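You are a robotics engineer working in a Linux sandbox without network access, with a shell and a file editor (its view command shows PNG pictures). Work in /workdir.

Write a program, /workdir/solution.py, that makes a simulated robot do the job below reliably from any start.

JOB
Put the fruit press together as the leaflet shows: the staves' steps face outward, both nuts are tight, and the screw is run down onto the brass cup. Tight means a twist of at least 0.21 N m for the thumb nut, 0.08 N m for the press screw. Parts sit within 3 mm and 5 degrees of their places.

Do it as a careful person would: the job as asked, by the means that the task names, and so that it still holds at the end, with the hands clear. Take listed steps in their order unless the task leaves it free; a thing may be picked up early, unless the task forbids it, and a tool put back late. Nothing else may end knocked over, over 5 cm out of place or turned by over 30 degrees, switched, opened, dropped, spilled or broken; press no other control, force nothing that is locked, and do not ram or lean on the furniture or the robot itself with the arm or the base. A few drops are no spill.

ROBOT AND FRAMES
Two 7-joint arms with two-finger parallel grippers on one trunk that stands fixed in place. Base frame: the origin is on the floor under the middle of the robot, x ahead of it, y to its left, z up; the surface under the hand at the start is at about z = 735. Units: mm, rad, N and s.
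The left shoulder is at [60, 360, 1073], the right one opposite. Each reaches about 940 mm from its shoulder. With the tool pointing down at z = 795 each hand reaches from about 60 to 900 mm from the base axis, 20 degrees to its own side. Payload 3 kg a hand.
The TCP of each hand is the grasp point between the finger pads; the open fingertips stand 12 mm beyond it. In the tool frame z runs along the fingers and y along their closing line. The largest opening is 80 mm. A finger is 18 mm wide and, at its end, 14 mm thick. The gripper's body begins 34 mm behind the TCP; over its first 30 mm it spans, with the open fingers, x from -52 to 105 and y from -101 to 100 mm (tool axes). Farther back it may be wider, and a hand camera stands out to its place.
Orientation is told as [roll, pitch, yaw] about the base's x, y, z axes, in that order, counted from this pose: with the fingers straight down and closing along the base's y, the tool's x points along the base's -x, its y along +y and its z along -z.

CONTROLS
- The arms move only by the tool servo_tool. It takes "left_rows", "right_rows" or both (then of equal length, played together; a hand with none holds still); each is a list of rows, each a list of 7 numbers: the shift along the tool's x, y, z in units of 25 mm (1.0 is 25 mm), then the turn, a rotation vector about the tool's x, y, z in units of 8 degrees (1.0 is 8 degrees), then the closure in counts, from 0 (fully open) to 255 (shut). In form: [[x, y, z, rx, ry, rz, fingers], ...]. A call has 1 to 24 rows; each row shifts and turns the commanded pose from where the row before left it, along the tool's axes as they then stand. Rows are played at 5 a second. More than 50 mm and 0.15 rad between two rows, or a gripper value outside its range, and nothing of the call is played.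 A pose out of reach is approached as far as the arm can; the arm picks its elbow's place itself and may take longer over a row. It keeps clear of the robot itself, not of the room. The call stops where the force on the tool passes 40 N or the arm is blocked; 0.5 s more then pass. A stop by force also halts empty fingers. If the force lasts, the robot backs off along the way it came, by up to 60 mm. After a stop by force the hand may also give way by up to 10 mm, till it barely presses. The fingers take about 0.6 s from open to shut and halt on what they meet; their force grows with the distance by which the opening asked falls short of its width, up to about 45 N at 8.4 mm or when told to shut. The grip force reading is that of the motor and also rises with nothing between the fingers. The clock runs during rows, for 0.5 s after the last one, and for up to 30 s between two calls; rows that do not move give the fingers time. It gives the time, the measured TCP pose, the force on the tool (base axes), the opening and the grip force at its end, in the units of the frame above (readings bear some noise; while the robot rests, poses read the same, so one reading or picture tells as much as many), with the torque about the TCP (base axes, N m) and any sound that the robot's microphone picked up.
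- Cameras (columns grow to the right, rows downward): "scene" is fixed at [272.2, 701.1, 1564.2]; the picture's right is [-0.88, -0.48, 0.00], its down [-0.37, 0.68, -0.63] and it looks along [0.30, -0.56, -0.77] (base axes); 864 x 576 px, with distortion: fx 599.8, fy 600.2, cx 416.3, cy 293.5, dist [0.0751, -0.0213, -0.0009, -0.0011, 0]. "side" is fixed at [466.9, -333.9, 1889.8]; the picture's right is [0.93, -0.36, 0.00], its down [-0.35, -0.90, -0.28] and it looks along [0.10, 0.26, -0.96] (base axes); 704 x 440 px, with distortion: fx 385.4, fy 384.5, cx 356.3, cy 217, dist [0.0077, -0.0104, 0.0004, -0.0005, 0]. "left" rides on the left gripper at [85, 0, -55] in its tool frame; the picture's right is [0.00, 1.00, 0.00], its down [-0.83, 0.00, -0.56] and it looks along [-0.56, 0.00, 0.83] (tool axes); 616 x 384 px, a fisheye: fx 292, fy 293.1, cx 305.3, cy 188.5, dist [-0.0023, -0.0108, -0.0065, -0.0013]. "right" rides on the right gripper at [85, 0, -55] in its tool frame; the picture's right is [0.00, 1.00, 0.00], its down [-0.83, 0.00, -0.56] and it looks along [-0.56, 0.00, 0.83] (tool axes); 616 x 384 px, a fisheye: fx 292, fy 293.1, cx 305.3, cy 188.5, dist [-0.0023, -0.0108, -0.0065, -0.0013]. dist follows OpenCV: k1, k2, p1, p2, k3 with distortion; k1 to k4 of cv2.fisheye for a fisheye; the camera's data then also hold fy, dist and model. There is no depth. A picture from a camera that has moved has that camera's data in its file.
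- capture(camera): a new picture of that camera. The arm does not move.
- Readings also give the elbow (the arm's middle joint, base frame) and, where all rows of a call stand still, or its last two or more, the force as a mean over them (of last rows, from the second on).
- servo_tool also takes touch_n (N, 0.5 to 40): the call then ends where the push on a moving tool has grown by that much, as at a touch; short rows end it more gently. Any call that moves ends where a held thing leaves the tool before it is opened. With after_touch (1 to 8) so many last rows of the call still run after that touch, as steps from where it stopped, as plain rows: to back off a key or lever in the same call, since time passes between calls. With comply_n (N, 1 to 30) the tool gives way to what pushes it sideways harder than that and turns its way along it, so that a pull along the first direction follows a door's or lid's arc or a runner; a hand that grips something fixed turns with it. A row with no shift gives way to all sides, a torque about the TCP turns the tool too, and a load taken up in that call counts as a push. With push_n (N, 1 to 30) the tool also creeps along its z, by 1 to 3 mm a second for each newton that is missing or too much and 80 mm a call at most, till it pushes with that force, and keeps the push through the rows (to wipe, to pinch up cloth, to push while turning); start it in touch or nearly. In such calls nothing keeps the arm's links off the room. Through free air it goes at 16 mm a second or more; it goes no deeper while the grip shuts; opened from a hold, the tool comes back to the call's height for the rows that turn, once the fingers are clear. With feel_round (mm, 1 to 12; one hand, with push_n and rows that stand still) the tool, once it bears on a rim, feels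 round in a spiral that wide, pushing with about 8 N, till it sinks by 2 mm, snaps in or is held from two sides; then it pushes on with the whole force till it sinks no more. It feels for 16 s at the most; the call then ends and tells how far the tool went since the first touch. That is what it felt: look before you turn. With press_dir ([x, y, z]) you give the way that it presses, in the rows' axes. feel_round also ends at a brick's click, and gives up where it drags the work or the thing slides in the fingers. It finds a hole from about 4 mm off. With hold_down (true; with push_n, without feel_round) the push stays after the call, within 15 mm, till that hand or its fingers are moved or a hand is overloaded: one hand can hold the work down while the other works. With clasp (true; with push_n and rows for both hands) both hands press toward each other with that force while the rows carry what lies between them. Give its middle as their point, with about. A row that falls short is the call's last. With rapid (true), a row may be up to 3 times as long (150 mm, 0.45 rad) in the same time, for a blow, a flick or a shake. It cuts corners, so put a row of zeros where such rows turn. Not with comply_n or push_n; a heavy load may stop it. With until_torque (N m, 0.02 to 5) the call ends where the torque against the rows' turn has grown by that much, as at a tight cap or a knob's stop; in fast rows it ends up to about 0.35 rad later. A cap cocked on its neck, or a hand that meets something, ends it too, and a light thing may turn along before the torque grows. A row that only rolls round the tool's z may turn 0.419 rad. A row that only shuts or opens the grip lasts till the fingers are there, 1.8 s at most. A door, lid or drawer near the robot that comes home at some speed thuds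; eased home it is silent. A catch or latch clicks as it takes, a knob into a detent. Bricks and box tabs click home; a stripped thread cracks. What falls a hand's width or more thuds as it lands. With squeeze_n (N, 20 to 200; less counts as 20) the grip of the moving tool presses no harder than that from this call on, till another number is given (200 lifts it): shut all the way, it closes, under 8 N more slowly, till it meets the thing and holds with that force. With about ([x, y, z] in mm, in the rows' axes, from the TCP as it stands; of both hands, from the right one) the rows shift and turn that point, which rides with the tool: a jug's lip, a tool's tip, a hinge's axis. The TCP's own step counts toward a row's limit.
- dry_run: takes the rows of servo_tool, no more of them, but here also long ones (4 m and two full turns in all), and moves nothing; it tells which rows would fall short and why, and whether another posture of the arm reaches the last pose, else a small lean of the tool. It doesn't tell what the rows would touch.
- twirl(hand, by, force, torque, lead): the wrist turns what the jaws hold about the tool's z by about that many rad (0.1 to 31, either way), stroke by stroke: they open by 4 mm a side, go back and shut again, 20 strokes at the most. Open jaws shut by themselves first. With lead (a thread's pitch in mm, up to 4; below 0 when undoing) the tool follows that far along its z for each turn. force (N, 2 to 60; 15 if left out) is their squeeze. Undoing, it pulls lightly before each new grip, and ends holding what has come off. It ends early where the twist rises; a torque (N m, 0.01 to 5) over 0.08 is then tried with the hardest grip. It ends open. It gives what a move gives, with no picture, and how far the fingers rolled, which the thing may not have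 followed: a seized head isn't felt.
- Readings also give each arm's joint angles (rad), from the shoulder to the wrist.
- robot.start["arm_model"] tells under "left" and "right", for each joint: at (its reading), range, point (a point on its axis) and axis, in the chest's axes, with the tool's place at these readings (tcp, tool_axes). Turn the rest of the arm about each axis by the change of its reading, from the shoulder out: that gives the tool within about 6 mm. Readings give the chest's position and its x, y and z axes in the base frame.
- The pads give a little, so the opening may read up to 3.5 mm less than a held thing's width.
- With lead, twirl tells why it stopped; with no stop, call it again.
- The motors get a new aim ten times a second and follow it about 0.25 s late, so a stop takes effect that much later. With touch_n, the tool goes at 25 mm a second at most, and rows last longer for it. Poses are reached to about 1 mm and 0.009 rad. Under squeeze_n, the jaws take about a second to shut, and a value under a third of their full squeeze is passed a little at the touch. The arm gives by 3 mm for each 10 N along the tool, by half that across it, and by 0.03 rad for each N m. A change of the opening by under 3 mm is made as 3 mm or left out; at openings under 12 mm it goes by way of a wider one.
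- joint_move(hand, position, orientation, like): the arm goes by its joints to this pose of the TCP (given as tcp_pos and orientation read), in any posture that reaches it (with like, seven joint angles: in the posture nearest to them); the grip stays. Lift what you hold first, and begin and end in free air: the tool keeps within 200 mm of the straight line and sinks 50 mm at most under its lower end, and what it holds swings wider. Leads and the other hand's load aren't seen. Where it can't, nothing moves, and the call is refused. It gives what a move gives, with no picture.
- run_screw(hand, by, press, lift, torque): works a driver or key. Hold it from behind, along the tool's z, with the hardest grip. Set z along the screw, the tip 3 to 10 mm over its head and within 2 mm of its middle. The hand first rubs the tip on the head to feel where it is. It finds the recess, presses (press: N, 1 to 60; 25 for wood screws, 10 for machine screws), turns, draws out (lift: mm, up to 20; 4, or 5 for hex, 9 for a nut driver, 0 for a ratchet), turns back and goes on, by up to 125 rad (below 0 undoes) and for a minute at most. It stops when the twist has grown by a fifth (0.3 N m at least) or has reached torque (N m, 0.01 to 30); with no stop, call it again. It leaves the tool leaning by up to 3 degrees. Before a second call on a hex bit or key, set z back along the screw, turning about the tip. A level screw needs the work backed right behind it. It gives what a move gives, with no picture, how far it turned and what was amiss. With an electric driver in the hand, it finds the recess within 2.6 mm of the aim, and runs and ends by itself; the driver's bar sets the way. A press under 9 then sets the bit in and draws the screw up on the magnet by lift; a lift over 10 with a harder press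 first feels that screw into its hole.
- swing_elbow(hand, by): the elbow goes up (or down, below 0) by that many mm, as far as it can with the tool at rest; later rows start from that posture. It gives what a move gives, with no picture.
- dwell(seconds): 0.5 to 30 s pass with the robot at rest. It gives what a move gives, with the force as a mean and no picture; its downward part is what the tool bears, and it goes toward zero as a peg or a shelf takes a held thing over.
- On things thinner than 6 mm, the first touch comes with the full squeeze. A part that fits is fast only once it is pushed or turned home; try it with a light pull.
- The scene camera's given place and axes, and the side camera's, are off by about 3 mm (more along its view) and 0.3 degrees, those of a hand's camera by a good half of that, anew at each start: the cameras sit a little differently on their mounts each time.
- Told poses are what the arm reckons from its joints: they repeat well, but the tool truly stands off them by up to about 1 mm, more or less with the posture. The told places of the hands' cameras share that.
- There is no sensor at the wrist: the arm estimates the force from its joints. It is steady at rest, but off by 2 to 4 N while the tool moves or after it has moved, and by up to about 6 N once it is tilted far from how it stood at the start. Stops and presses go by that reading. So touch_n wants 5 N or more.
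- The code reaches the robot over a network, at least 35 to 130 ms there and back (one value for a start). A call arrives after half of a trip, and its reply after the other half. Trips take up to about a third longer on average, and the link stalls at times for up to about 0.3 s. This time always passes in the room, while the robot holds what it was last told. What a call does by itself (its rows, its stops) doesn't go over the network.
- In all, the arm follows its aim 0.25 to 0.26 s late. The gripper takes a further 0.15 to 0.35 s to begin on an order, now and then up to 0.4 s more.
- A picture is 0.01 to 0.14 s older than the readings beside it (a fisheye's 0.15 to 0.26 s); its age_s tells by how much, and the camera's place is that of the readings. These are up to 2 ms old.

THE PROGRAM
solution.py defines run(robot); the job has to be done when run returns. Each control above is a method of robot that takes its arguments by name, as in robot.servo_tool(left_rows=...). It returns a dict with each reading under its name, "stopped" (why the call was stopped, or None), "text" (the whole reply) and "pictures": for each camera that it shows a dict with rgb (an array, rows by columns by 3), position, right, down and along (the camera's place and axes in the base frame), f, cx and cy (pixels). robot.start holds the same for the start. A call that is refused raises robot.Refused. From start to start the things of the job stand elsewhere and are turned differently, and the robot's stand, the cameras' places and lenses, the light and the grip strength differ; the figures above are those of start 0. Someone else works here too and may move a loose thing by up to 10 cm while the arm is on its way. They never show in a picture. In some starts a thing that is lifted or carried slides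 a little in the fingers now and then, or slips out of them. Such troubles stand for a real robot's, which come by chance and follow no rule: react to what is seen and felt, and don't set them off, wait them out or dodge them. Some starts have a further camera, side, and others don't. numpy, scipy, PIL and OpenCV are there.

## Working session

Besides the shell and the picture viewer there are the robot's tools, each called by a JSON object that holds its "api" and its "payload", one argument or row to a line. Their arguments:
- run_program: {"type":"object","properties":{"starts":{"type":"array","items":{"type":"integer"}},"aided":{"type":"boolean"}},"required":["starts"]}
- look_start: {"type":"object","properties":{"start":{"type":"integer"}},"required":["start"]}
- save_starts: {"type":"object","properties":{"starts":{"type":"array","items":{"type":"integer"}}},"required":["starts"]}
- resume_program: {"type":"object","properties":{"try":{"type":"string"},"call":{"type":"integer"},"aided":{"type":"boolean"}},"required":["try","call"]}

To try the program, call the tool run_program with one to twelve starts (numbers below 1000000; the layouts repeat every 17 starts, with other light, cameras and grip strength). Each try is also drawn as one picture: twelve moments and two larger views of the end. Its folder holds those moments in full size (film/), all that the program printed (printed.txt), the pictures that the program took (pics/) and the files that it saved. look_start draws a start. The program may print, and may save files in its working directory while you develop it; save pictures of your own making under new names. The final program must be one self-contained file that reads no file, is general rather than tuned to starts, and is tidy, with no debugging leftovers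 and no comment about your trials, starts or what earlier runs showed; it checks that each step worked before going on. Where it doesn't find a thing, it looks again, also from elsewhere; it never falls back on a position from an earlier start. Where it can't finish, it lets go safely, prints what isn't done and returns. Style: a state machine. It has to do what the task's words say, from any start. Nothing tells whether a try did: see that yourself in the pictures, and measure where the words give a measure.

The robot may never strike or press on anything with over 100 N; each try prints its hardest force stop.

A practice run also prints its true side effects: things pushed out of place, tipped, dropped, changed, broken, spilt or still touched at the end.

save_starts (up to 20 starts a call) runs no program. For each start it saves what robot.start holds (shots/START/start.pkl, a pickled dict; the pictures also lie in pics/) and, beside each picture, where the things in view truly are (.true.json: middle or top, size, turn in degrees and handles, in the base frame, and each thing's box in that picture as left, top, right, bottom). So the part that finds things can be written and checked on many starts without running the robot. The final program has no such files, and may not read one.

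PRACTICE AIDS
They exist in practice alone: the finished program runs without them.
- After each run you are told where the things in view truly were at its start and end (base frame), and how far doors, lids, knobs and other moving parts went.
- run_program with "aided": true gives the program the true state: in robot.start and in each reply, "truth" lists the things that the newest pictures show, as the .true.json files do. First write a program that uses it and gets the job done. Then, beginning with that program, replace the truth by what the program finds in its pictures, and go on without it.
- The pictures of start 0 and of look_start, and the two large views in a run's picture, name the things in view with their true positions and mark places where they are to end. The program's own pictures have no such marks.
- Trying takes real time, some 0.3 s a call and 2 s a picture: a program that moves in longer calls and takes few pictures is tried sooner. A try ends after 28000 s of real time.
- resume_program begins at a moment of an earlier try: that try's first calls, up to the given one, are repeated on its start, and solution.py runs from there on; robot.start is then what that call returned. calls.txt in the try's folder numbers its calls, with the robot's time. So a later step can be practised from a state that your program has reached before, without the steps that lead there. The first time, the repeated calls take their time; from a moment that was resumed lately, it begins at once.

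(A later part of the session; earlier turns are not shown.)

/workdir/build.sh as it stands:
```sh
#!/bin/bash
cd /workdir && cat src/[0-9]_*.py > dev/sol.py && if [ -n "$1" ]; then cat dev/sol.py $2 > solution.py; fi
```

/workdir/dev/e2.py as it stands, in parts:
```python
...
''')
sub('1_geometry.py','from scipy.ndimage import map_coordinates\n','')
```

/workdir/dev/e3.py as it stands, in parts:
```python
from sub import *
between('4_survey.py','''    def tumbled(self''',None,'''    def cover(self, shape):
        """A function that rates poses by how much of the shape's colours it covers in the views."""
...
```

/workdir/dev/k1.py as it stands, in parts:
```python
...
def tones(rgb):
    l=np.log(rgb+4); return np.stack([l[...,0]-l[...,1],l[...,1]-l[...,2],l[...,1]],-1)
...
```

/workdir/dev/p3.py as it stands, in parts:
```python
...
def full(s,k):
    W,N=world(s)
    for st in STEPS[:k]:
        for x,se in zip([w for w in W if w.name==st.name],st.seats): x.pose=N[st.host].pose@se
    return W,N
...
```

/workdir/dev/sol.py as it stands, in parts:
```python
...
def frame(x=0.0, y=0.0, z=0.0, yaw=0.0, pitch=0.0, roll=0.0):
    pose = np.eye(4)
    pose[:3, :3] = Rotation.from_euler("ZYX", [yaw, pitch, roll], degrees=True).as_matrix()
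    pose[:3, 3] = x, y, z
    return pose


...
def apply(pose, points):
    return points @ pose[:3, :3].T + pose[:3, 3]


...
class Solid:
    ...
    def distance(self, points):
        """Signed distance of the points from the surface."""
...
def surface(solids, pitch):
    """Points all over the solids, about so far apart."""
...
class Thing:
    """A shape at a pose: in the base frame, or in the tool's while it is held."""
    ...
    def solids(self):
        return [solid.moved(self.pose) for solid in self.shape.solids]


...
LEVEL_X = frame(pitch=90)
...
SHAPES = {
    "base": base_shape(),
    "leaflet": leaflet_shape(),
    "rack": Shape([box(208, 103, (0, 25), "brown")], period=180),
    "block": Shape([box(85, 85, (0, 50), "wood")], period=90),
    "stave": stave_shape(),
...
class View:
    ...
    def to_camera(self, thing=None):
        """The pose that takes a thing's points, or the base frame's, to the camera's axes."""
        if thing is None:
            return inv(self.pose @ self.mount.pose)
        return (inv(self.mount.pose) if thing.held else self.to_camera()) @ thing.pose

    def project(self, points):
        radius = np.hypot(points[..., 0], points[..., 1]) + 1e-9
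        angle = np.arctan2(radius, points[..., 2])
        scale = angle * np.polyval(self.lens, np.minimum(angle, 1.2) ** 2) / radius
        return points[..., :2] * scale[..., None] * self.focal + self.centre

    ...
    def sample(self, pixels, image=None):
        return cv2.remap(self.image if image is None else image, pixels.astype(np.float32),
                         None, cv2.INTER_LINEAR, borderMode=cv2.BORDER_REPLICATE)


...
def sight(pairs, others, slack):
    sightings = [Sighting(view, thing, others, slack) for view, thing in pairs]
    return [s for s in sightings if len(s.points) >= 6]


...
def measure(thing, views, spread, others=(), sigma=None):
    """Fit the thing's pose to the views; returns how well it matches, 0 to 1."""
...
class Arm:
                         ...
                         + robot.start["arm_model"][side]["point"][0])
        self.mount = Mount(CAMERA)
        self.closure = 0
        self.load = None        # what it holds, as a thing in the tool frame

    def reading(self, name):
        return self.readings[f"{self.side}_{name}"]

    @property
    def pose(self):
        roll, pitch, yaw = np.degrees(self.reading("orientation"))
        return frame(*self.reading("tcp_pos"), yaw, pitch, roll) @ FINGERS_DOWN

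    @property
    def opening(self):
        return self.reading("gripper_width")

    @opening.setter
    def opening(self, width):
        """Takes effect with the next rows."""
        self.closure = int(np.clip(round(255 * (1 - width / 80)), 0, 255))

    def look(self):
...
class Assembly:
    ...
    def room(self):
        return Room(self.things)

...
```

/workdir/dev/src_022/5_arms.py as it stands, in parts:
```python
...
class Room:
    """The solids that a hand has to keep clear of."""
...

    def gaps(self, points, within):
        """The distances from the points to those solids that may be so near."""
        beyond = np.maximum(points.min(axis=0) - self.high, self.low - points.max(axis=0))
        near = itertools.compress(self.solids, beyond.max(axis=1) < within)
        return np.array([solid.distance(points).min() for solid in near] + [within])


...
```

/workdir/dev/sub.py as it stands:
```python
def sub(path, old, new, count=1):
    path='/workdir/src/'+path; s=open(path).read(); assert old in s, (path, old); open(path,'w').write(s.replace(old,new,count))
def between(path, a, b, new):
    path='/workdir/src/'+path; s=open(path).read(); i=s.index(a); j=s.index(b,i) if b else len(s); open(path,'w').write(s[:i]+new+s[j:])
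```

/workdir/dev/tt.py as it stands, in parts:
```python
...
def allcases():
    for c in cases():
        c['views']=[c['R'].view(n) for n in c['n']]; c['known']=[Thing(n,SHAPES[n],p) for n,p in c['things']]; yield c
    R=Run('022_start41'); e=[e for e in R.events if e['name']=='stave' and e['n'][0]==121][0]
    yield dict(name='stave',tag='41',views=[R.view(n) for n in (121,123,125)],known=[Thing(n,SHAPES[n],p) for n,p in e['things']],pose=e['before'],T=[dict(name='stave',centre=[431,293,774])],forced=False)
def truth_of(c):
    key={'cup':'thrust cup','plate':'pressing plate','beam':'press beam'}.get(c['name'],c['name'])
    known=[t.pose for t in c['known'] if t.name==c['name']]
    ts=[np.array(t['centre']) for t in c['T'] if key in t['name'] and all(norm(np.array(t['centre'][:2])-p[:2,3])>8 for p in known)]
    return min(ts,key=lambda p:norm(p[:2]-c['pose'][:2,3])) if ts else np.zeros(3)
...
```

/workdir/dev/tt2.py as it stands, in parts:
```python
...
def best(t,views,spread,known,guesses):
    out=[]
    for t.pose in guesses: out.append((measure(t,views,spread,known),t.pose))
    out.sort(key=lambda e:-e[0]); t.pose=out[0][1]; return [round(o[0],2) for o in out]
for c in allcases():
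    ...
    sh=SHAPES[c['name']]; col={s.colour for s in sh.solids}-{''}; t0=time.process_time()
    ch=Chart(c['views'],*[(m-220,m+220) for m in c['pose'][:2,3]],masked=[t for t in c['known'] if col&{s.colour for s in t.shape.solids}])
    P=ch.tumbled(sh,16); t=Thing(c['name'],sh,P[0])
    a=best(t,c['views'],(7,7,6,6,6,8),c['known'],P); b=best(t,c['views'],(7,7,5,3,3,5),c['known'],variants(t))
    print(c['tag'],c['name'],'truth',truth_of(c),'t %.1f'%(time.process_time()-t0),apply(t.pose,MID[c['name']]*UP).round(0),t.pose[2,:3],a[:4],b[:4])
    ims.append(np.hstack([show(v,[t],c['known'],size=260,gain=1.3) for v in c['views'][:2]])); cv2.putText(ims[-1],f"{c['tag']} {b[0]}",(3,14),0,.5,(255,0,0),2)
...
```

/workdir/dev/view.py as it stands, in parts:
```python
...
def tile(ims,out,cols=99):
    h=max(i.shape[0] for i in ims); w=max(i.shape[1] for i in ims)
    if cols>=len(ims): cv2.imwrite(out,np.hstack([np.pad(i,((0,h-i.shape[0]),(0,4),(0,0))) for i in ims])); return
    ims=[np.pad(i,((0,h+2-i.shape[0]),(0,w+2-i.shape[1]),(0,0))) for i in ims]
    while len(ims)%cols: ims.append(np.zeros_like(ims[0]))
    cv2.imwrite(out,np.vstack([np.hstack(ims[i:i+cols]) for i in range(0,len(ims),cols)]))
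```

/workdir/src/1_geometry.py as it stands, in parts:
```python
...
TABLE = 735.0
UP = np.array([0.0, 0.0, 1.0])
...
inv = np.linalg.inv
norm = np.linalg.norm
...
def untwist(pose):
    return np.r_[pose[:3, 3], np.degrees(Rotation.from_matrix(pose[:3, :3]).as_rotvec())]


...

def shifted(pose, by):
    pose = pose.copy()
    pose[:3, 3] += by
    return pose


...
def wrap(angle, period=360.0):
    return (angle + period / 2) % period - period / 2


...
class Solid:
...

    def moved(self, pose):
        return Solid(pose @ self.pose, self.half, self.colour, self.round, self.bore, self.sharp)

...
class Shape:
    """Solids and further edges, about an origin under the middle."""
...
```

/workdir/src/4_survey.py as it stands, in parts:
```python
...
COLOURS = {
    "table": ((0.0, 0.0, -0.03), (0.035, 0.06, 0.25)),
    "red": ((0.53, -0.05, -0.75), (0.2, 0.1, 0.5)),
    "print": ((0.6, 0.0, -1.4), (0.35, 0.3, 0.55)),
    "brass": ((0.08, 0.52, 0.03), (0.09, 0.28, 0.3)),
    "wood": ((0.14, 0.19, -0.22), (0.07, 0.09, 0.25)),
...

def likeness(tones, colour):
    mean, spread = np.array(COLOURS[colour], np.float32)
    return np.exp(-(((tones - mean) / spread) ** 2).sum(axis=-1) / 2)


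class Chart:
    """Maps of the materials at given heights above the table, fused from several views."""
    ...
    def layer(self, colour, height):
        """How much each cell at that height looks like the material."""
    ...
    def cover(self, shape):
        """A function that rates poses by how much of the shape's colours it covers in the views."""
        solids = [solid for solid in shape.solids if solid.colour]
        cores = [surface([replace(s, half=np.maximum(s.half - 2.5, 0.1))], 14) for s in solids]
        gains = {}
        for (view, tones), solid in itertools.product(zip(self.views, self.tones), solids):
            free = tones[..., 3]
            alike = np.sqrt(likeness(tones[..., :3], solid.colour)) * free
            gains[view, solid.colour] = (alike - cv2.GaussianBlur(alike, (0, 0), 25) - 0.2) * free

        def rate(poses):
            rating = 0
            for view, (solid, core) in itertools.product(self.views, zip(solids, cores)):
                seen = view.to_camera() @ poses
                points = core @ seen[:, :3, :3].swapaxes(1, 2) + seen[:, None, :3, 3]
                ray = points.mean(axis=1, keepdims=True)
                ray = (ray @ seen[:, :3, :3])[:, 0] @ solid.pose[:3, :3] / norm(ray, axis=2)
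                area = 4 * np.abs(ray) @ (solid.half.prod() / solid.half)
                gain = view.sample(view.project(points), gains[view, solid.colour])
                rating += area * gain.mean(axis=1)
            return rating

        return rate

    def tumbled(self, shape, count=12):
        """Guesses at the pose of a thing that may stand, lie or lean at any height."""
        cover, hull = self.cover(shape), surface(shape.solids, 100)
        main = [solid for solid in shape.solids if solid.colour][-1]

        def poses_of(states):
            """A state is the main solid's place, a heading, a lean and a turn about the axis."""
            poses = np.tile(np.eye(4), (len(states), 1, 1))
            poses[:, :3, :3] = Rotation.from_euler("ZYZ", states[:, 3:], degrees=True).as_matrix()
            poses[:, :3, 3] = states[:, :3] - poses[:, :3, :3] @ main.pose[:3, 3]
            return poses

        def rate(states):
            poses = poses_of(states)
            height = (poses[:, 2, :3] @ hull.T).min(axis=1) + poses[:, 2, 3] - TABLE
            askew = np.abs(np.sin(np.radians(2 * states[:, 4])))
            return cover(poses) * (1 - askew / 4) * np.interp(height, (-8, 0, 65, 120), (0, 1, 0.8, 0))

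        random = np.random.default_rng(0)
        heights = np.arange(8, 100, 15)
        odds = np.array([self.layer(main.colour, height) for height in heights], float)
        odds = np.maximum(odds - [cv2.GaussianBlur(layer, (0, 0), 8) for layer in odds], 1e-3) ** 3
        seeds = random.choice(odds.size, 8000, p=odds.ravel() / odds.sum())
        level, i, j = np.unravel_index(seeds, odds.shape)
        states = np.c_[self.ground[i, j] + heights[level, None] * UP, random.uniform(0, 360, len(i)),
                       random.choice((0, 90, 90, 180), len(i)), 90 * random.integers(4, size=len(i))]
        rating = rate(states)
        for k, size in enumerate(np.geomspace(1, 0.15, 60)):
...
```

View /workdir/out/a.png

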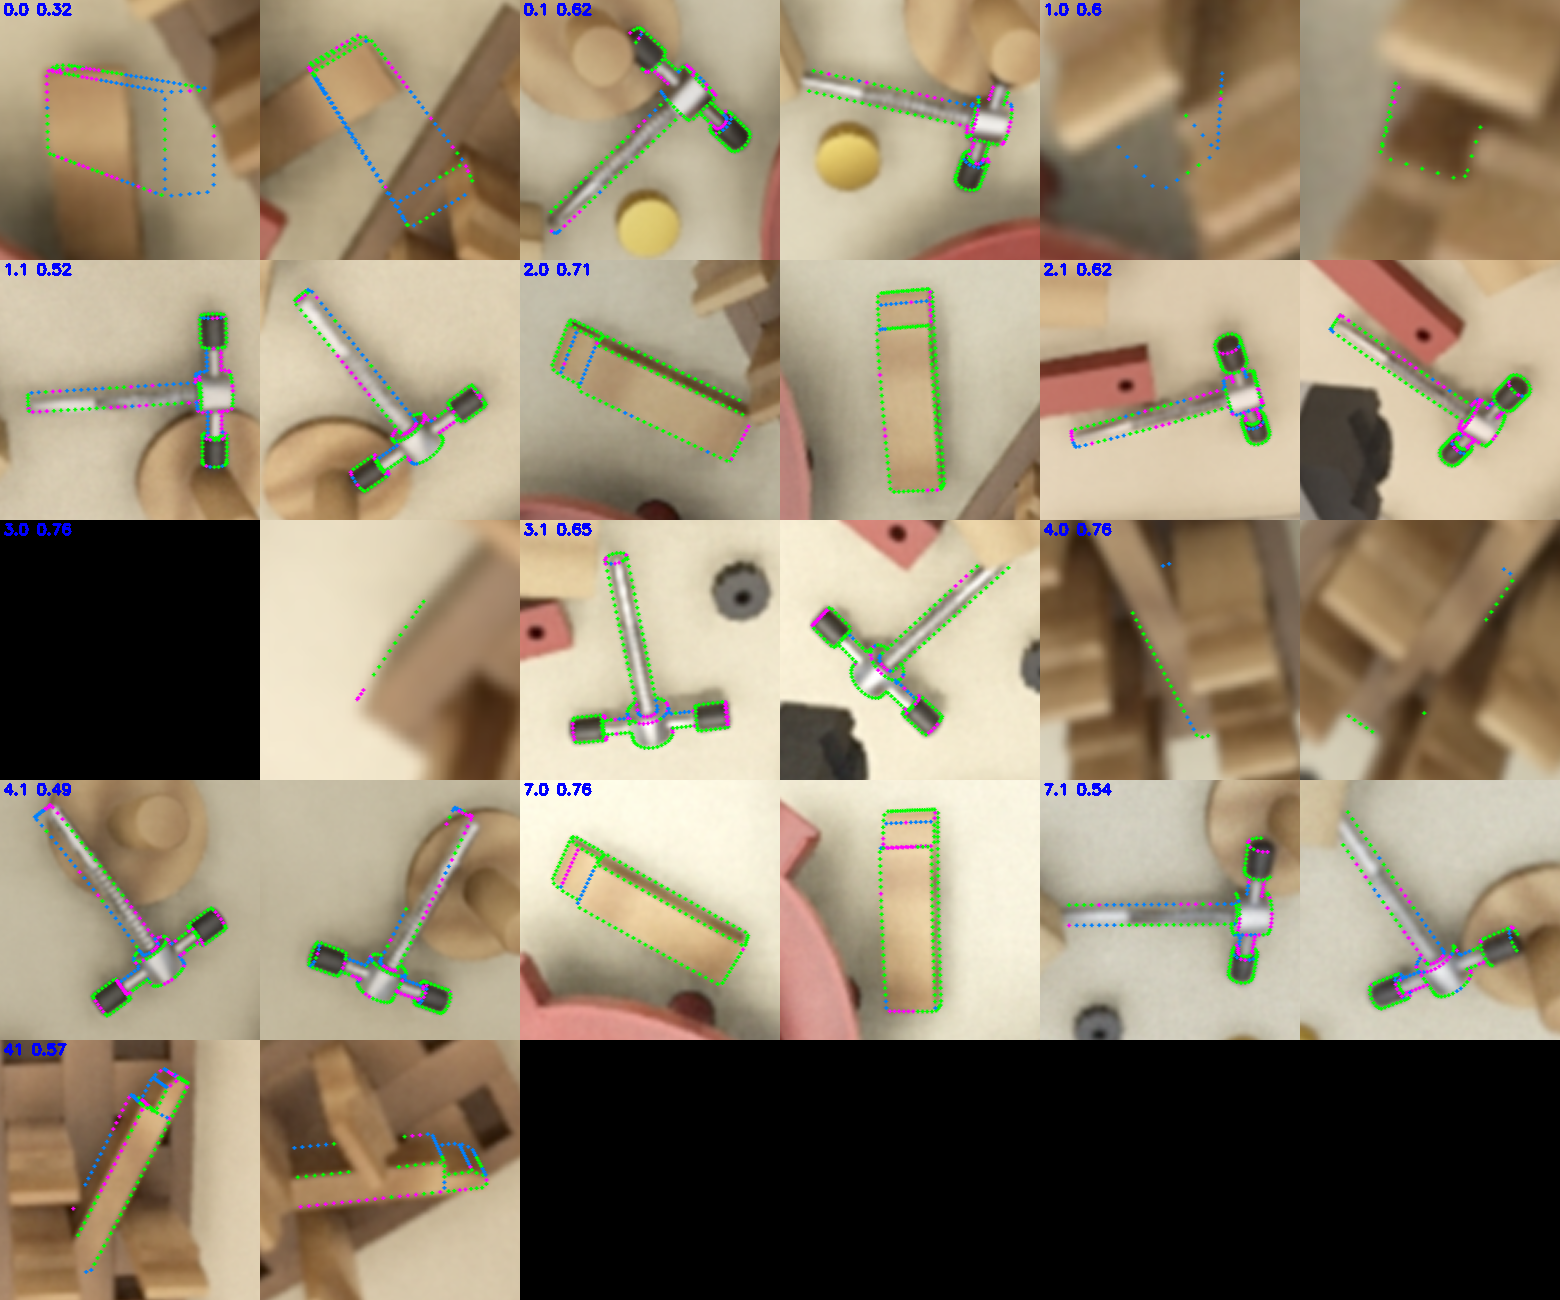

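```bash
cd /workdir/dev; cat > e4.py <<'EOF'
from sub import *
sub('4_survey.py','def tumbled(self, shape, count=12):','def tumbled(self, shape, room, count=16):')
sub('4_survey.py','''        random = np.random.default_rng(0)
        heights''','''        random = np.random.default_rng(0)
        heights''')
sub('4_survey.py','''            return cover(poses) * (1 - askew / 4) * np.interp(height, (-8, 0, 65, 120), (0, 1, 0.8, 0))
''','''            sunk = room.depths(spine @ poses[:, :3, :3].swapaxes(1, 2) + poses[:, None, :3, 3]).max(axis=1)
            return cover(poses) * (1 - askew / 4) * np.interp(height, (-8, 0, 65, 120), (0, 1, 0.8, 0)) * np.interp(sunk, (-3, 3), (1, 0.1))
''')
sub('4_survey.py','''        main = [solid''','''        spine = np.vstack([surface([replace(s, half=np.maximum(s.half - 12, 0.01))], 20) for s in shape.solids])
        spine = np.unique(spine.round(), axis=0)
        main = [solid''')
sub('5_arms.py','''    def gaps(self, points, within):''','''    def depths(self, points):
        """How deep each point lies within the solids; below 0 outside them."""
        depth = np.full(points.shape[:-1], -10.0)
        for solid, low, high in zip(self.solids, self.low - 10, self.high + 10):
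            near = ((points > low) & (points < high)).all(axis=-1)
            depth[near] = np.maximum(depth[near], -solid.distance(points[near]))
        return depth

    def gaps(self, points, within):''')
EOF
python3 e4.py; cd ..; ./build.sh; cd dev; python3 - <<'EOF'
s=open('tt2.py').read()
s=s.replace("out.append((measure(t,views,spread,known),t.pose))","out.append((measure(t,views,spread,known)*min(1,sum(len(s.points) for s in sight([(v,t) for v in views],known,1))/200)*(Room(known).depths(surface(t.solids(),8)).max()<4),t.pose))").replace("ch.tumbled(sh,16)","ch.tumbled(sh,Room(c['known']))").replace("[round(o[0],2) for o in out]","[round(float(o[0]),2) for o in out]")
open('tt2.py','w').write(s)
EOF
python3 tt2.py stave screw; python3 - <<'EOF'
from tt import *
c=[c for c in allcases() if c['tag']=='0.0'][0]
t=Thing('stave',SHAPES['stave'],frame(552,-3,742,-29)@LEVEL_X@frame(z=-50))
ch=Chart(c['views'],(400,700),(-200,200))
for v,tn in zip(ch.views,ch.tones):
    P=apply(t.pose,np.c_[np.full(10,-7),np.zeros(10),np.linspace(5,95,10)]); print(v.sample(v.project(apply(v.to_camera(),P))[None],tn)[0].T[:3])
EOF
```

```text
0.0 stave truth [552.  -3. 742.] t 8.9 [512.  11. 780.] [ 0.4   0.1  -0.91] [0.26, 0.25, 0.23, 0.22] [0.26, 0.24, 0.22, 0.19]
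0.1 screw truth [0. 0. 0.] t 7.9 [ 569. -306.  745.] [0.16 0.98 0.09] [0.62, 0.3, 0.27, 0.25] [0.62, 0.0]
1.0 stave truth [525.  -2. 811.] t 9.7 [562.  -2. 796.] [-0.34 -0.94 -0.  ] [0.0, 0.0, 0.0, 0.0] [0.0, 0.0, 0.0, 0.0]
1.1 screw truth [0. 0. 0.] t 9.1 [ 603. -443.  741.] [-0.16  0.98  0.15] [0.49, 0.45, 0.44, 0.43] [0.52, 0.17]
2.0 stave truth [548.  41. 742.] t 9.8 [548.  41. 742.] [1.   0.01 0.04] [0.71, 0.66, 0.6, 0.53] [0.71, 0.65, 0.62, 0.53]
2.1 screw truth [0. 0. 0.] t 9.4 [ 712. -304.  744.] [-0.1  -0.99  0.06] [0.62, 0.62, 0.46, 0.44] [0.62, 0.17]
3.0 stave truth [624. 146. 785.] t 8.7 [688. 221. 778.] [ 0.95  0.01 -0.3 ] [0.34, 0.21, 0.0, 0.0] [0.41, 0.0, 0.0, 0.0]
3.1 screw truth [0. 0. 0.] t 9.5 [ 654. -244.  743.] [0.11 0.99 0.05] [0.64, 0.64, 0.5, 0.49] [0.65, 0.29]
4.0 stave truth [653. 205. 774.] t 9.8 [653. 205. 774.] [-0.05  1.    0.02] [0.5, 0.44, 0.37, 0.35] [0.5, 0.48, 0.47, 0.4]
4.1 screw truth [0. 0. 0.] t 10.8 [ 526. -219.  748.] [ 0.07  1.   -0.02] [0.49, 0.48, 0.46, 0.45] [0.49, 0.16]
7.0 stave truth [453. 124. 742.] t 10.1 [453. 124. 741.] [ 1. -0. -0.] [0.74, 0.68, 0.63, 0.59] [0.76, 0.67, 0.65, 0.58]
7.1 screw truth [0. 0. 0.] t 8.8 [761. -18. 762.] [-0.29  0.96 -0.02] [0.2, 0.16, 0.14, 0.13] [0.21, 0.11]
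41 stave truth [431 293 774] t 8.7 [430. 292. 774.] [ 0.06 -1.   -0.  ] [0.46, 0.4, 0.38, 0.0] [0.56, 0.55, 0.45, 0.43]
[[ 0.22  0.17  0.17  0.25  0.29  0.29  0.35  0.33  0.85  0.46]
 [ 0.22  0.21  0.22  0.27  0.33  0.38  0.39  0.34  0.15 -0.04]
 [-0.39 -0.28 -0.31 -0.65 -0.93 -1.05 -1.42 -1.66 -1.84 -0.71]]
[[ 0.22  0.16  0.16  0.22  0.26  0.26  0.41  0.66  0.41  0.43]
 [ 0.19  0.18  0.18  0.21  0.25  0.34  0.03 -0.02 -0.07 -0.07]
 [-0.37 -0.24 -0.25 -0.6  -0.92 -1.01 -0.75 -1.   -0.6  -0.59]]
[[ 0.22  0.17  0.17  0.25  0.3   0.28  0.28  0.65  0.46  0.49]
 [ 0.22  0.22  0.22  0.27  0.34  0.4   0.41  0.04 -0.04 -0.05]
 [-0.44 -0.26 -0.31 -0.66 -0.93 -1.04 -1.25 -1.01 -0.74 -0.72]]
```

```bash
cd /workdir/dev; cat > e5.py <<'EOF'
from sub import *
between('4_survey.py','''    def tumbled(self''',None,'''    def tumbled(self, shape, room, count=20):
        """Guesses at the pose of a thing that may stand, lie or lean at any height."""
        cover, hull = self.cover(shape), surface(shape.solids, 100)
        spine = surface([replace(s, half=np.maximum(s.half - 12, 0.01)) for s in shape.solids], 20)
        spine = np.unique(spine.round(), axis=0)
        main = [solid for solid in shape.solids if solid.colour][0]

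        def poses_of(states):
            """A state is the main solid's place, a heading, a lean and a turn about the axis."""
            poses = np.tile(np.eye(4), (len(states), 1, 1))
            poses[:, :3, :3] = Rotation.from_euler("ZYZ", states[:, 3:], degrees=True).as_matrix()
            poses[:, :3, 3] = states[:, :3] - poses[:, :3, :3] @ main.pose[:3, 3]
            return poses

        def rate(states):
            poses = poses_of(states)
            lowest = apply_all(poses, hull)[..., 2].min(axis=1) - TABLE
            sunk = room.depths(apply_all(poses, spine)).max(axis=1)
            askew = np.abs(np.sin(np.radians(2 * states[:, 4])))
            return (cover(poses) * (1 - askew / 2) * np.interp(sunk, (-3, 3), (1, 0.1))
                    * np.interp(lowest, (-8, 0, 25, 65, 120), (0, 1, 0.8, 0.6, 0)))

        def best_unlike(states, rating, cell):
            order = np.argsort(-rating)
            _, first = np.unique(np.round(states[order] / cell), axis=0, return_index=True)
            return order[np.sort(first)]

        random = np.random.default_rng(0)
        heights = np.arange(8, 100, 15)
        odds = np.array([self.layer(main.colour, height) for height in heights], float)
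        odds = np.maximum(odds - [cv2.GaussianBlur(layer, (0, 0), 8) for layer in odds], 1e-3) ** 2
        seeds = random.choice(odds.size, 20000, p=odds.ravel() / odds.sum())
        level, i, j = np.unravel_index(seeds, odds.shape)
        states = np.c_[self.ground[i, j] + heights[level, None] * UP, random.uniform(0, 360, len(i)),
                       random.choice((0, 90, 90, 180), len(i)), 90 * random.integers(4, size=len(i))]
        rating = rate(states)
        for k, size in enumerate(np.geomspace(1, 0.15, 50)):
            best = best_unlike(states, rating, (8, 8, 15, 15, 20, 90))[:max(500, 3000 - 200 * k)]
            states, rating = states[best], rating[best]
            tries = states + size * random.normal(0, (6, 6, 6, 12, 8, 0), states.shape)
            rated = rate(tries)
            states[rated > rating], rating = tries[rated > rating], np.maximum(rated, rating)
        guesses = []
        for pose, r in zip(poses_of(states[np.argsort(-rating)]), -np.sort(-rating)):
            gaps = [untwist(inv(pose) @ other) for other in guesses]
            if len(guesses) < count and all(norm(gap[:3]) + norm(gap[3:5]) > 25 for gap in gaps):
                guesses.append(pose)
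                self.ratings = getattr(self, "ratings", []) + [r]
        return guesses


''')
sub('1_geometry.py','''def shifted(''','''def apply_all(poses, points):
    return points @ poses[:, :3, :3].swapaxes(1, 2) + poses[:, None, :3, 3]


def shifted(''')
sub('4_survey.py','core @ seen[:, :3, :3].swapaxes(1, 2) + seen[:, None, :3, 3]','apply_all(seen, core)')
EOF
python3 e5.py; cd ..; ./build.sh; cd dev; sed -i "s/if col&{s.colour for s in t.shape.solids}/if (col|{'red'})\&{s.colour for s in t.shape.solids}/; s/,a\[:4\],b\[:4\])/,a[:4],b[:4],np.round(ch.ratings)[[0,5,-1]])/" tt2.py; python3 tt2.py stave screw
```

```text
0.0 stave truth [552.  -3. 742.] t 9.6 [516.  17. 780.] [ 0.18  0.08 -0.98] [0.27, 0.26, 0.22, 0.21] [0.27, 0.25, 0.25, 0.22] [1092.  686.  424.]
0.1 screw truth [0. 0. 0.] t 11.1 [ 535. -269.  795.] [ 0.12 -0.03 -0.99] [0.45, 0.32, 0.26, 0.25] [0.46, 0.32] [748. 471. 395.]
1.0 stave truth [525.  -2. 811.] t 10.9 [550. -52. 787.] [-0.08 -0.2   0.98] [0.29, 0.26, 0.26, 0.23] [0.23, 0.21, 0.0, 0.0] [225. 188. 137.]
1.1 screw truth [0. 0. 0.] t 9.7 [ 603. -443.  740.] [ 0.15 -0.98  0.16] [0.51, 0.49, 0.42, 0.42] [0.51, 0.0] [1746.  762.  377.]
2.0 stave truth [548.  41. 742.] t 11.2 [548.  41. 742.] [1.   0.01 0.04] [0.7, 0.62, 0.61, 0.6] [0.71, 0.62, 0.62, 0.53] [2734. 1709. 1073.]
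2.1 screw truth [0. 0. 0.] t 11.4 [ 712. -304.  744.] [-0.1  -0.99  0.06] [0.62, 0.42, 0.4, 0.27] [0.62, 0.18] [1552.  706.  557.]
3.0 stave truth [624. 146. 785.] t 9.8 [673. 222. 798.] [ 0.93 -0.   -0.36] [0.29, 0.21, 0.18, 0.15] [0.32, 0.21, 0.2, 0.2] [205. 165. 125.]
3.1 screw truth [0. 0. 0.] t 11.1 [ 654. -244.  743.] [-0.12 -0.99  0.05] [0.65, 0.35, 0.34, 0.31] [0.65, 0.3] [807. 356. 234.]
4.0 stave truth [653. 205. 774.] t 10.2 [653. 205. 774.] [-0.05  1.    0.02] [0.6, 0.54, 0.5, 0.45] [0.58, 0.5, 0.44, 0.43] [306. 287. 247.]
4.1 screw truth [0. 0. 0.] t 11.0 [ 526. -220.  749.] [-0.07 -1.   -0.03] [0.49, 0.43, 0.4, 0.28] [0.49, 0.13] [1791.  893.  690.]
7.0 stave truth [453. 124. 742.] t 11.8 [453. 124. 741.] [ 1. -0.  0.] [0.76, 0.65, 0.51, 0.5] [0.76, 0.67, 0.64, 0.6] [2161. 1649. 1141.]
7.1 screw truth [0. 0. 0.] t 10.7 [744. -55. 812.] [-0.98  0.16  0.1 ] [0.18, 0.17, 0.17, 0.16] [0.2, 0.0] [981. 772. 562.]
41 stave truth [431 293 774] t 11.9 [430. 292. 774.] [0.06 1.   0.01] [0.62, 0.54, 0.52, 0.49] [0.58, 0.55, 0.53, 0.48] [659. 479. 359.]
```

```bash
cd /workdir/dev; cat > e6.py <<'EOF'
from sub import *
between('4_survey.py','''    def tumbled(self''',None,'''    def seeds(self, shape, count, random):
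        """Places for the shape's middle and turns, each with one of its solids on its colour."""
        heights = np.arange(8, 100, 15)
        solids = [solid for solid in shape.solids if solid.colour]
        layers = [[self.layer(solid.colour, height) for solid in solids] for height in heights]
        odds = np.array([[np.maximum(layer - cv2.GaussianBlur(layer, (0, 0), 8), 1e-3) ** 2
                          for layer in level] for level in layers], float)
        level, which, i, j = np.unravel_index(
            random.choice(odds.size, count, p=odds.ravel() / odds.sum()), odds.shape)
        turns = np.c_[random.uniform(0, 360, count), random.choice(LEANS, count),
                      90 * random.integers(4, size=count)]
        offsets = np.array([solid.pose[:3, 3] - shape.middle for solid in solids])[which]
        offsets = Rotation.from_euler("ZYZ", turns, degrees=True).apply(offsets)
        return np.c_[self.ground[i, j] + heights[level, None] * UP - offsets, turns]

    def tumbled(self, shape, room):
        """Guesses at the pose of a thing that may stand, lie or lean at any height."""
        cover, hull, middle = self.cover(shape), surface(shape.solids, 100), shape.middle
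        spine = surface([replace(s, half=np.maximum(s.half - 12, 0.01)) for s in shape.solids], 20)
        spine = np.unique(spine.round(), axis=0)

        def poses_of(states):
            poses = np.tile(np.eye(4), (len(states), 1, 1))
            poses[:, :3, :3] = Rotation.from_euler("ZYZ", states[:, 3:], degrees=True).as_matrix()
            poses[:, :3, 3] = states[:, :3] - poses[:, :3, :3] @ middle
            return poses

        def rate(states):
            poses = poses_of(states)
            lowest = apply_all(poses, hull)[..., 2].min(axis=1) - TABLE
            sunk = np.clip(room.depths(apply_all(poses, spine)) / 6 + 0.5, 0, 1).mean(axis=1)
            return cover(poses) * (1 - sunk) ** 3 * np.interp(lowest, (-8, 0, 25, 65, 120), (0, 1, 0.7, 0.5, 0))

        random = np.random.default_rng(0)
        seeds, guesses = self.seeds(shape, 30000, random), []
        self.ratings = []
        for lean, count in Counter(LEANS).items():
            states = seeds[seeds[:, 4] == lean]
            rating = rate(states)
            for size in np.geomspace(1, 0.15, 30):
                best = np.argsort(-rating)[:int(300 * count * size)]
                states, rating = states[best], rating[best]
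                tries = states + size * random.normal(0, (6, 6, 6, 12, 0, 0), states.shape)
                rated = rate(tries)
                states[rated > rating], rating = tries[rated > rating], np.maximum(rated, rating)
            for _ in range(count + 1):
                best = states[np.argmax(rating)]
                guesses.append(poses_of(best[None])[0]); self.ratings.append(rating.max())
                rating[norm((states - best)[:, :3], axis=1) + np.abs(wrap(states[:, 3] - best[3])) < 20] = -1e9
        return guesses


''')
sub('4_survey.py','''

def likeness''','''
LEANS = (0, 0, 50, 70, 90, 90, 90, 90, 110, 130, 180)     # of a fallen thing, by how common they are


def likeness''')
sub('1_geometry.py','''    def moved(self, pose):
        return Shape(''','''    @property
    def middle(self):
        corners = surface(self.solids, 100)
        return (corners.min(axis=0) + corners.max(axis=0)) / 2

    def moved(self, pose):
        return Shape(''')
EOF
python3 e6.py; cd ..; ./build.sh; cd dev; sed -i "s/\*(Room(known).depths(surface(t.solids(),8)).max()<4)/*(1-np.mean(Room(known).depths(surface(t.solids(),8))>2))**4/; s/np.round(ch.ratings)\[\[0,5,-1\]\]/np.round(ch.ratings)[[0,3,5,7,12,14,16]]/" tt2.py; python3 tt2.py stave screw
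```

```text
0.0 stave truth [552.  -3. 742.] t 11.6 [528.  38. 767.] [ 0.85 -0.11 -0.51] [0.28, 0.27, 0.26, 0.25] [0.25, 0.25, 0.22, 0.18] [ 730.  610.  743.  772.  865. 1041. 1107.]
0.1 screw truth [0. 0. 0.] t 10.8 [ 569. -306.  745.] [-0.16 -0.98  0.09] [0.61, 0.39, 0.39, 0.33] [0.62, 0.1] [ 452.  678.  622. 1009.  461.  457.  562.]
1.0 stave truth [525.  -2. 811.] t 11.3 [539. -62. 777.] [-0.01 -0.78 -0.63] [0.24, 0.17, 0.17, 0.15] [0.23, 0.21, 0.2, 0.18] [162. 204. 180. 167. 181. 224. 195.]
1.1 screw truth [0. 0. 0.] t 11.7 [ 602. -443.  741.] [-0.16  0.98  0.15] [0.46, 0.43, 0.4, 0.39] [0.5, 0.16] [ 418.  412. 1175. 1697. 1212.  490.  761.]
2.0 stave truth [548.  41. 742.] t 12.2 [548.  41. 742.] [1.   0.01 0.04] [0.7, 0.7, 0.7, 0.67] [0.71, 0.64, 0.62, 0.53] [ 691. 1783. 2322. 2823. 2631. 2053. 1246.]
2.1 screw truth [0. 0. 0.] t 11.9 [ 712. -304.  744.] [-0.1  -0.99  0.06] [0.61, 0.59, 0.45, 0.4] [0.62, 0.18] [ 740.  957.  659. 1470.  745.  872.  516.]
3.0 stave truth [624. 146. 785.] t 10.9 [677. 223. 819.] [0.01 0.   1.  ] [0.27, 0.25, 0.22, 0.22] [0.3, 0.28, 0.27, 0.27] [155. 183. 174. 212. 214. 270. 109.]
3.1 screw truth [0. 0. 0.] t 11.4 [ 654. -244.  743.] [0.12 0.99 0.05] [0.64, 0.52, 0.5, 0.48] [0.65, 0.28] [ 227.  365.  378. 1039.  286.  333.  592.]
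4.0 stave truth [653. 205. 774.] t 11.6 [646. 205. 774.] [0.01 1.   0.01] [0.49, 0.44, 0.39, 0.26] [0.54, 0.49, 0.48, 0.46] [226. 319. 372. 307. 359. 293. 270.]
4.1 screw truth [0. 0. 0.] t 12.3 [ 525. -219.  749.] [-0.01 -1.   -0.02] [0.48, 0.44, 0.4, 0.4] [0.48, 0.15] [1031.  784.  723. 1699. 1527. 1154.  990.]
7.0 stave truth [453. 124. 742.] t 13.0 [453. 124. 741.] [ 1. -0.  0.] [0.76, 0.66, 0.65, 0.59] [0.76, 0.67, 0.64, 0.6] [ 962. 1754. 1969. 2187. 2281. 2025. 1429.]
7.1 screw truth [0. 0. 0.] t 12.0 [ 485. -203.  746.] [0.16 0.98 0.09] [0.45, 0.28, 0.23, 0.22] [0.44, 0.15] [ 594.  739.  575. 1014.  866.  880.  684.]
41 stave truth [431 293 774] t 12.2 [430. 292. 774.] [0.07 1.   0.01] [0.59, 0.41, 0.37, 0.37] [0.56, 0.55, 0.53, 0.51] [252. 404. 591. 606. 577. 605. 328.]
```

```bash
cd /workdir/dev; cat > tt3.py <<'EOF'
from tt import *
for c in allcases():
    if c['tag'] not in sys.argv[1:]: continue
    sh=SHAPES[c['name']]; col={s.colour for s in sh.solids}-{''}
    ch=Chart(c['views'],*[(m-220,m+220) for m in c['pose'][:2,3]],masked=[t for t in c['known'] if (col|{'red'})&{s.colour for s in t.shape.solids}])
    P=ch.tumbled(sh,Room(c['known'])); print(c['tag'],truth_of(c))
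    for p,r in zip(P,ch.ratings):
        if abs(p[2,2])<.1 or p[2,2]>.99: print('  %.0f'%r,apply(p,sh.middle).round(0),p[:3,2],p[2,:2])
    if c['tag']=='0.0':
        for yaw in (-29,151):
          for roll in (0,180):
            t=Thing('stave',sh,frame(552,-3,742,yaw)@LEVEL_X@frame(z=-50,yaw=roll)); print(ch.cover(sh)(t.pose[None]),measure(t,c['views'],(3,3,2,2,2,2),c['known']))
    ims=[np.hstack([v.image[:,116:500,::-1],np.dstack([255*np.sqrt(likeness(tn[...,:3],'wood'))*tn[...,3]+60*(1-tn[...,3])]*3)[:,116:500]]) for v,tn in zip(ch.views,ch.tones)]
    cv2.imwrite('/workdir/out/a_%s.png'%c['tag'],np.vstack(ims[:2]).astype(np.uint8))
cv2.imwrite('/workdir/out/a.png',np.hstack([cv2.imread('/workdir/out/a_%s.png'%t) for t in sys.argv[1:]]))
EOF
python3 tt3.py 0.0 3.0
```

```text
0.0 [552.  -3. 742.]
  730 [517.  15. 785.] [-0.  0.  1.] [ 0. -0.]
  726 [518.  14. 785.] [-0.  0.  1.] [ 0. -0.]
  722 [518.  15. 786.] [-0.  0.  1.] [ 0. -0.]
  772 [520. -24. 745.] [-0.01  1.    0.  ] [-1.  0.]
  757 [512. -25. 742.] [0.24 0.97 0.  ] [-1. -0.]
  753 [534. -22. 744.] [-0.36  0.93  0.  ] [-1. -0.]
  698 [542. -16. 742.] [-0.6  0.8  0. ] [-1.  0.]
  664 [511. -14. 745.] [0.37 0.93 0.  ] [-1. -0.]
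[281.79] 0.6197139773006756
[281.79] 0.62577626095257
[425.58] 0.5762601239979699
[316.01] 0.4322626799001552
3.0 [624. 146. 785.]
  155 [668. 221. 802.] [0. 0. 1.] [0. 0.]
  149 [658. 222. 801.] [-0.  0.  1.] [ 0. -0.]
  148 [669. 221. 801.] [0. 0. 1.] [0. 0.]
  212 [739. 222. 748.] [0.02 1.   0.  ] [-0.  1.]
  185 [740. 218. 747.] [-0.02 -1.    0.  ] [ 0. -1.]
  180 [683. 213. 768.] [1.   0.05 0.  ] [1. 0.]
  178 [680. 222. 773.] [ 0.97 -0.25  0.  ] [1. 0.]
  163 [726. 215. 764.] [ 0.08  1.   -0.  ] [-0.  1.]
```

View /workdir/out/a.png

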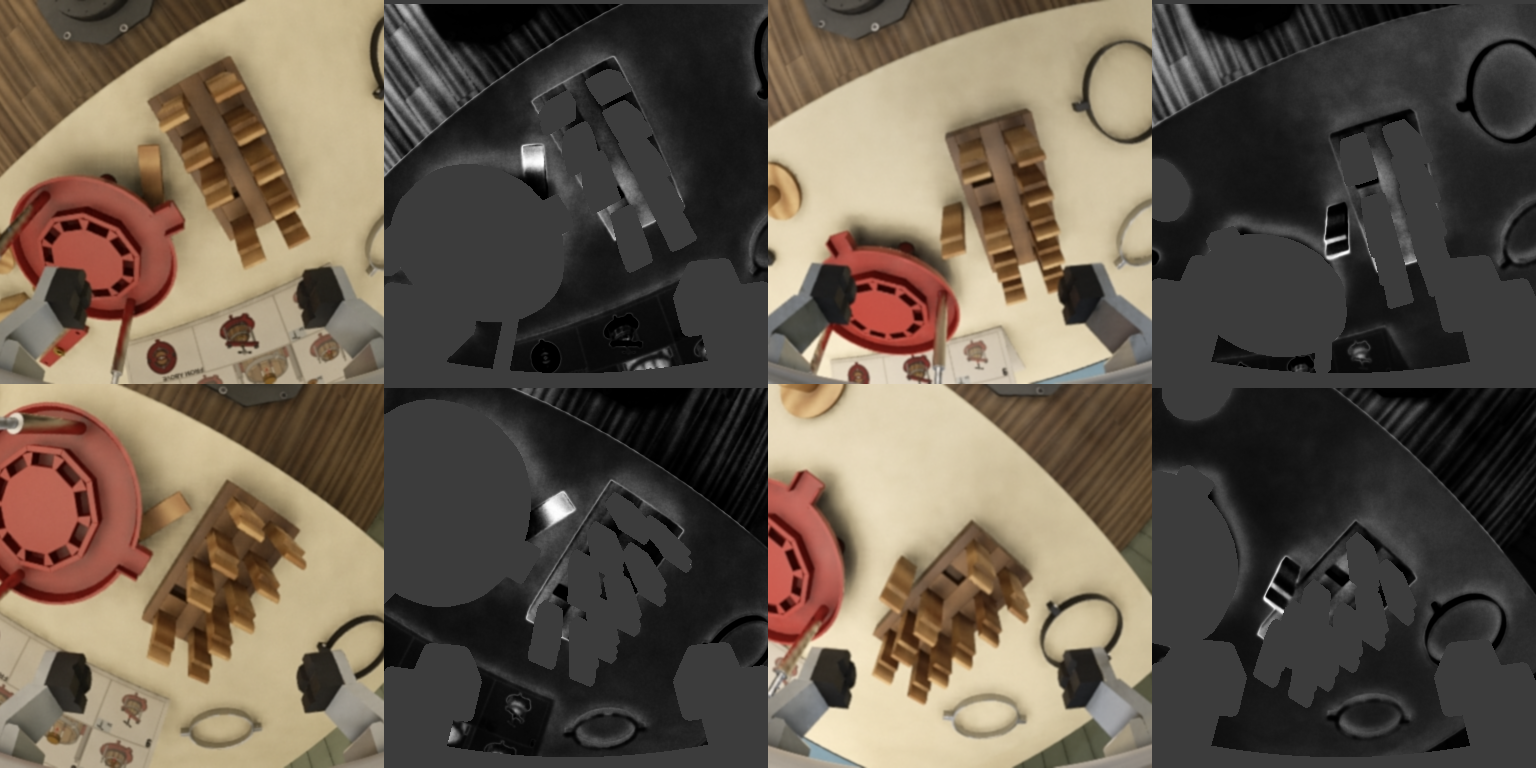

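```bash
cd /workdir/dev; cat > e7.py <<'EOF'
from sub import *
sub('4_survey.py','''def likeness(tones, colour):
    mean, spread = np.array(COLOURS[colour], np.float32)
''','''def likeness(tones, colour, shade=0.0):
    """In the shade a material looks darker and richer."""
    mean, spread = np.array(COLOURS[colour], np.float32)
    mean += shade * np.array([mean[0], mean[1], -0.8])
''')
sub('4_survey.py','''            alike = np.sqrt(likeness(tones[..., :3], solid.colour)) * free
''','''            alike = free * np.max([likeness(tones[..., :3], solid.colour, shade)
                                   for shade in (0, 0.5, 1)], axis=0) ** 0.7
''')
EOF
python3 e7.py; cd ..; ./build.sh; cd dev; python3 tt2.py stave screw
```

```text
0.0 stave truth [552.  -3. 742.] t 12.6 [552.  -2. 743.] [-1.   -0.04  0.09] [0.64, 0.57, 0.57, 0.52] [0.64, 0.63, 0.58, 0.44] [ 862. 1276. 1392. 1955. 1425. 1613. 1180.]
0.1 screw truth [0. 0. 0.] t 11.8 [ 569. -306.  745.] [0.16 0.98 0.09] [0.61, 0.58, 0.38, 0.35] [0.62, 0.1] [335. 495. 863. 983. 602. 383. 662.]
1.0 stave truth [525.  -2. 811.] t 12.5 [530.  -5. 808.] [0.01 0.   1.  ] [0.31, 0.3, 0.29, 0.26] [0.38, 0.32, 0.32, 0.28] [726. 688. 622. 521. 597. 578. 728.]
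1.1 screw truth [0. 0. 0.] t 12.5 [ 603. -443.  741.] [ 0.16 -0.97  0.16] [0.51, 0.5, 0.4, 0.39] [0.51, 0.15] [ 412.  636. 1377. 2135. 1564.  739. 1017.]
2.0 stave truth [548.  41. 742.] t 13.3 [548.  42. 742.] [1.   0.01 0.04] [0.71, 0.71, 0.71, 0.68] [0.71, 0.65, 0.62, 0.53] [ 726. 1974. 2606. 3221. 2744. 2234. 1239.]
2.1 screw truth [0. 0. 0.] t 12.1 [ 712. -304.  744.] [0.1  0.99 0.06] [0.61, 0.59, 0.46, 0.45] [0.62, 0.18] [ 675.  630.  908. 1733.  859.  754.  636.]
3.0 stave truth [624. 146. 785.] t 13.0 [625. 146. 785.] [-0.01  0.01  1.  ] [0.7, 0.7, 0.7, 0.52] [0.7, 0.59, 0.54, 0.51] [1889.  913.  800.  523.  578.  663. 1888.]
3.1 screw truth [0. 0. 0.] t 11.9 [ 654. -244.  743.] [-0.11 -0.99  0.05] [0.64, 0.57, 0.51, 0.5] [0.65, 0.3] [ 233.  230.  290. 1197.  695.  504.  813.]
4.0 stave truth [653. 205. 774.] t 11.9 [653. 202. 776.] [-0.27  0.96  0.01] [0.4, 0.4, 0.39, 0.29] [0.6, 0.53, 0.42, 0.39] [366. 477. 501. 473. 492. 447. 385.]
4.1 screw truth [0. 0. 0.] t 12.5 [ 525. -218.  748.] [-0.01 -1.   -0.02] [0.47, 0.43, 0.4, 0.4] [0.46, 0.14] [ 957.  801.  609. 1781. 1546. 1523. 1278.]
7.0 stave truth [453. 124. 742.] t 13.3 [453. 124. 741.] [ 1. -0.  0.] [0.76, 0.76, 0.74, 0.67] [0.76, 0.67, 0.64, 0.6] [ 955. 2086. 2770. 3530. 3069. 2380. 1387.]
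7.1 screw truth [0. 0. 0.] t 14.4 [ 485. -203.  746.] [-0.16 -0.98  0.09] [0.44, 0.39, 0.28, 0.27] [0.44, 0.16] [ 428.  513.  563. 1220.  944.  560.  880.]
41 stave truth [431 293 774] t 13.5 [430. 292. 774.] [0.07 1.   0.01] [0.58, 0.58, 0.49, 0.37] [0.56, 0.54, 0.52, 0.47] [384. 801. 932. 792. 829. 869. 347.]
```

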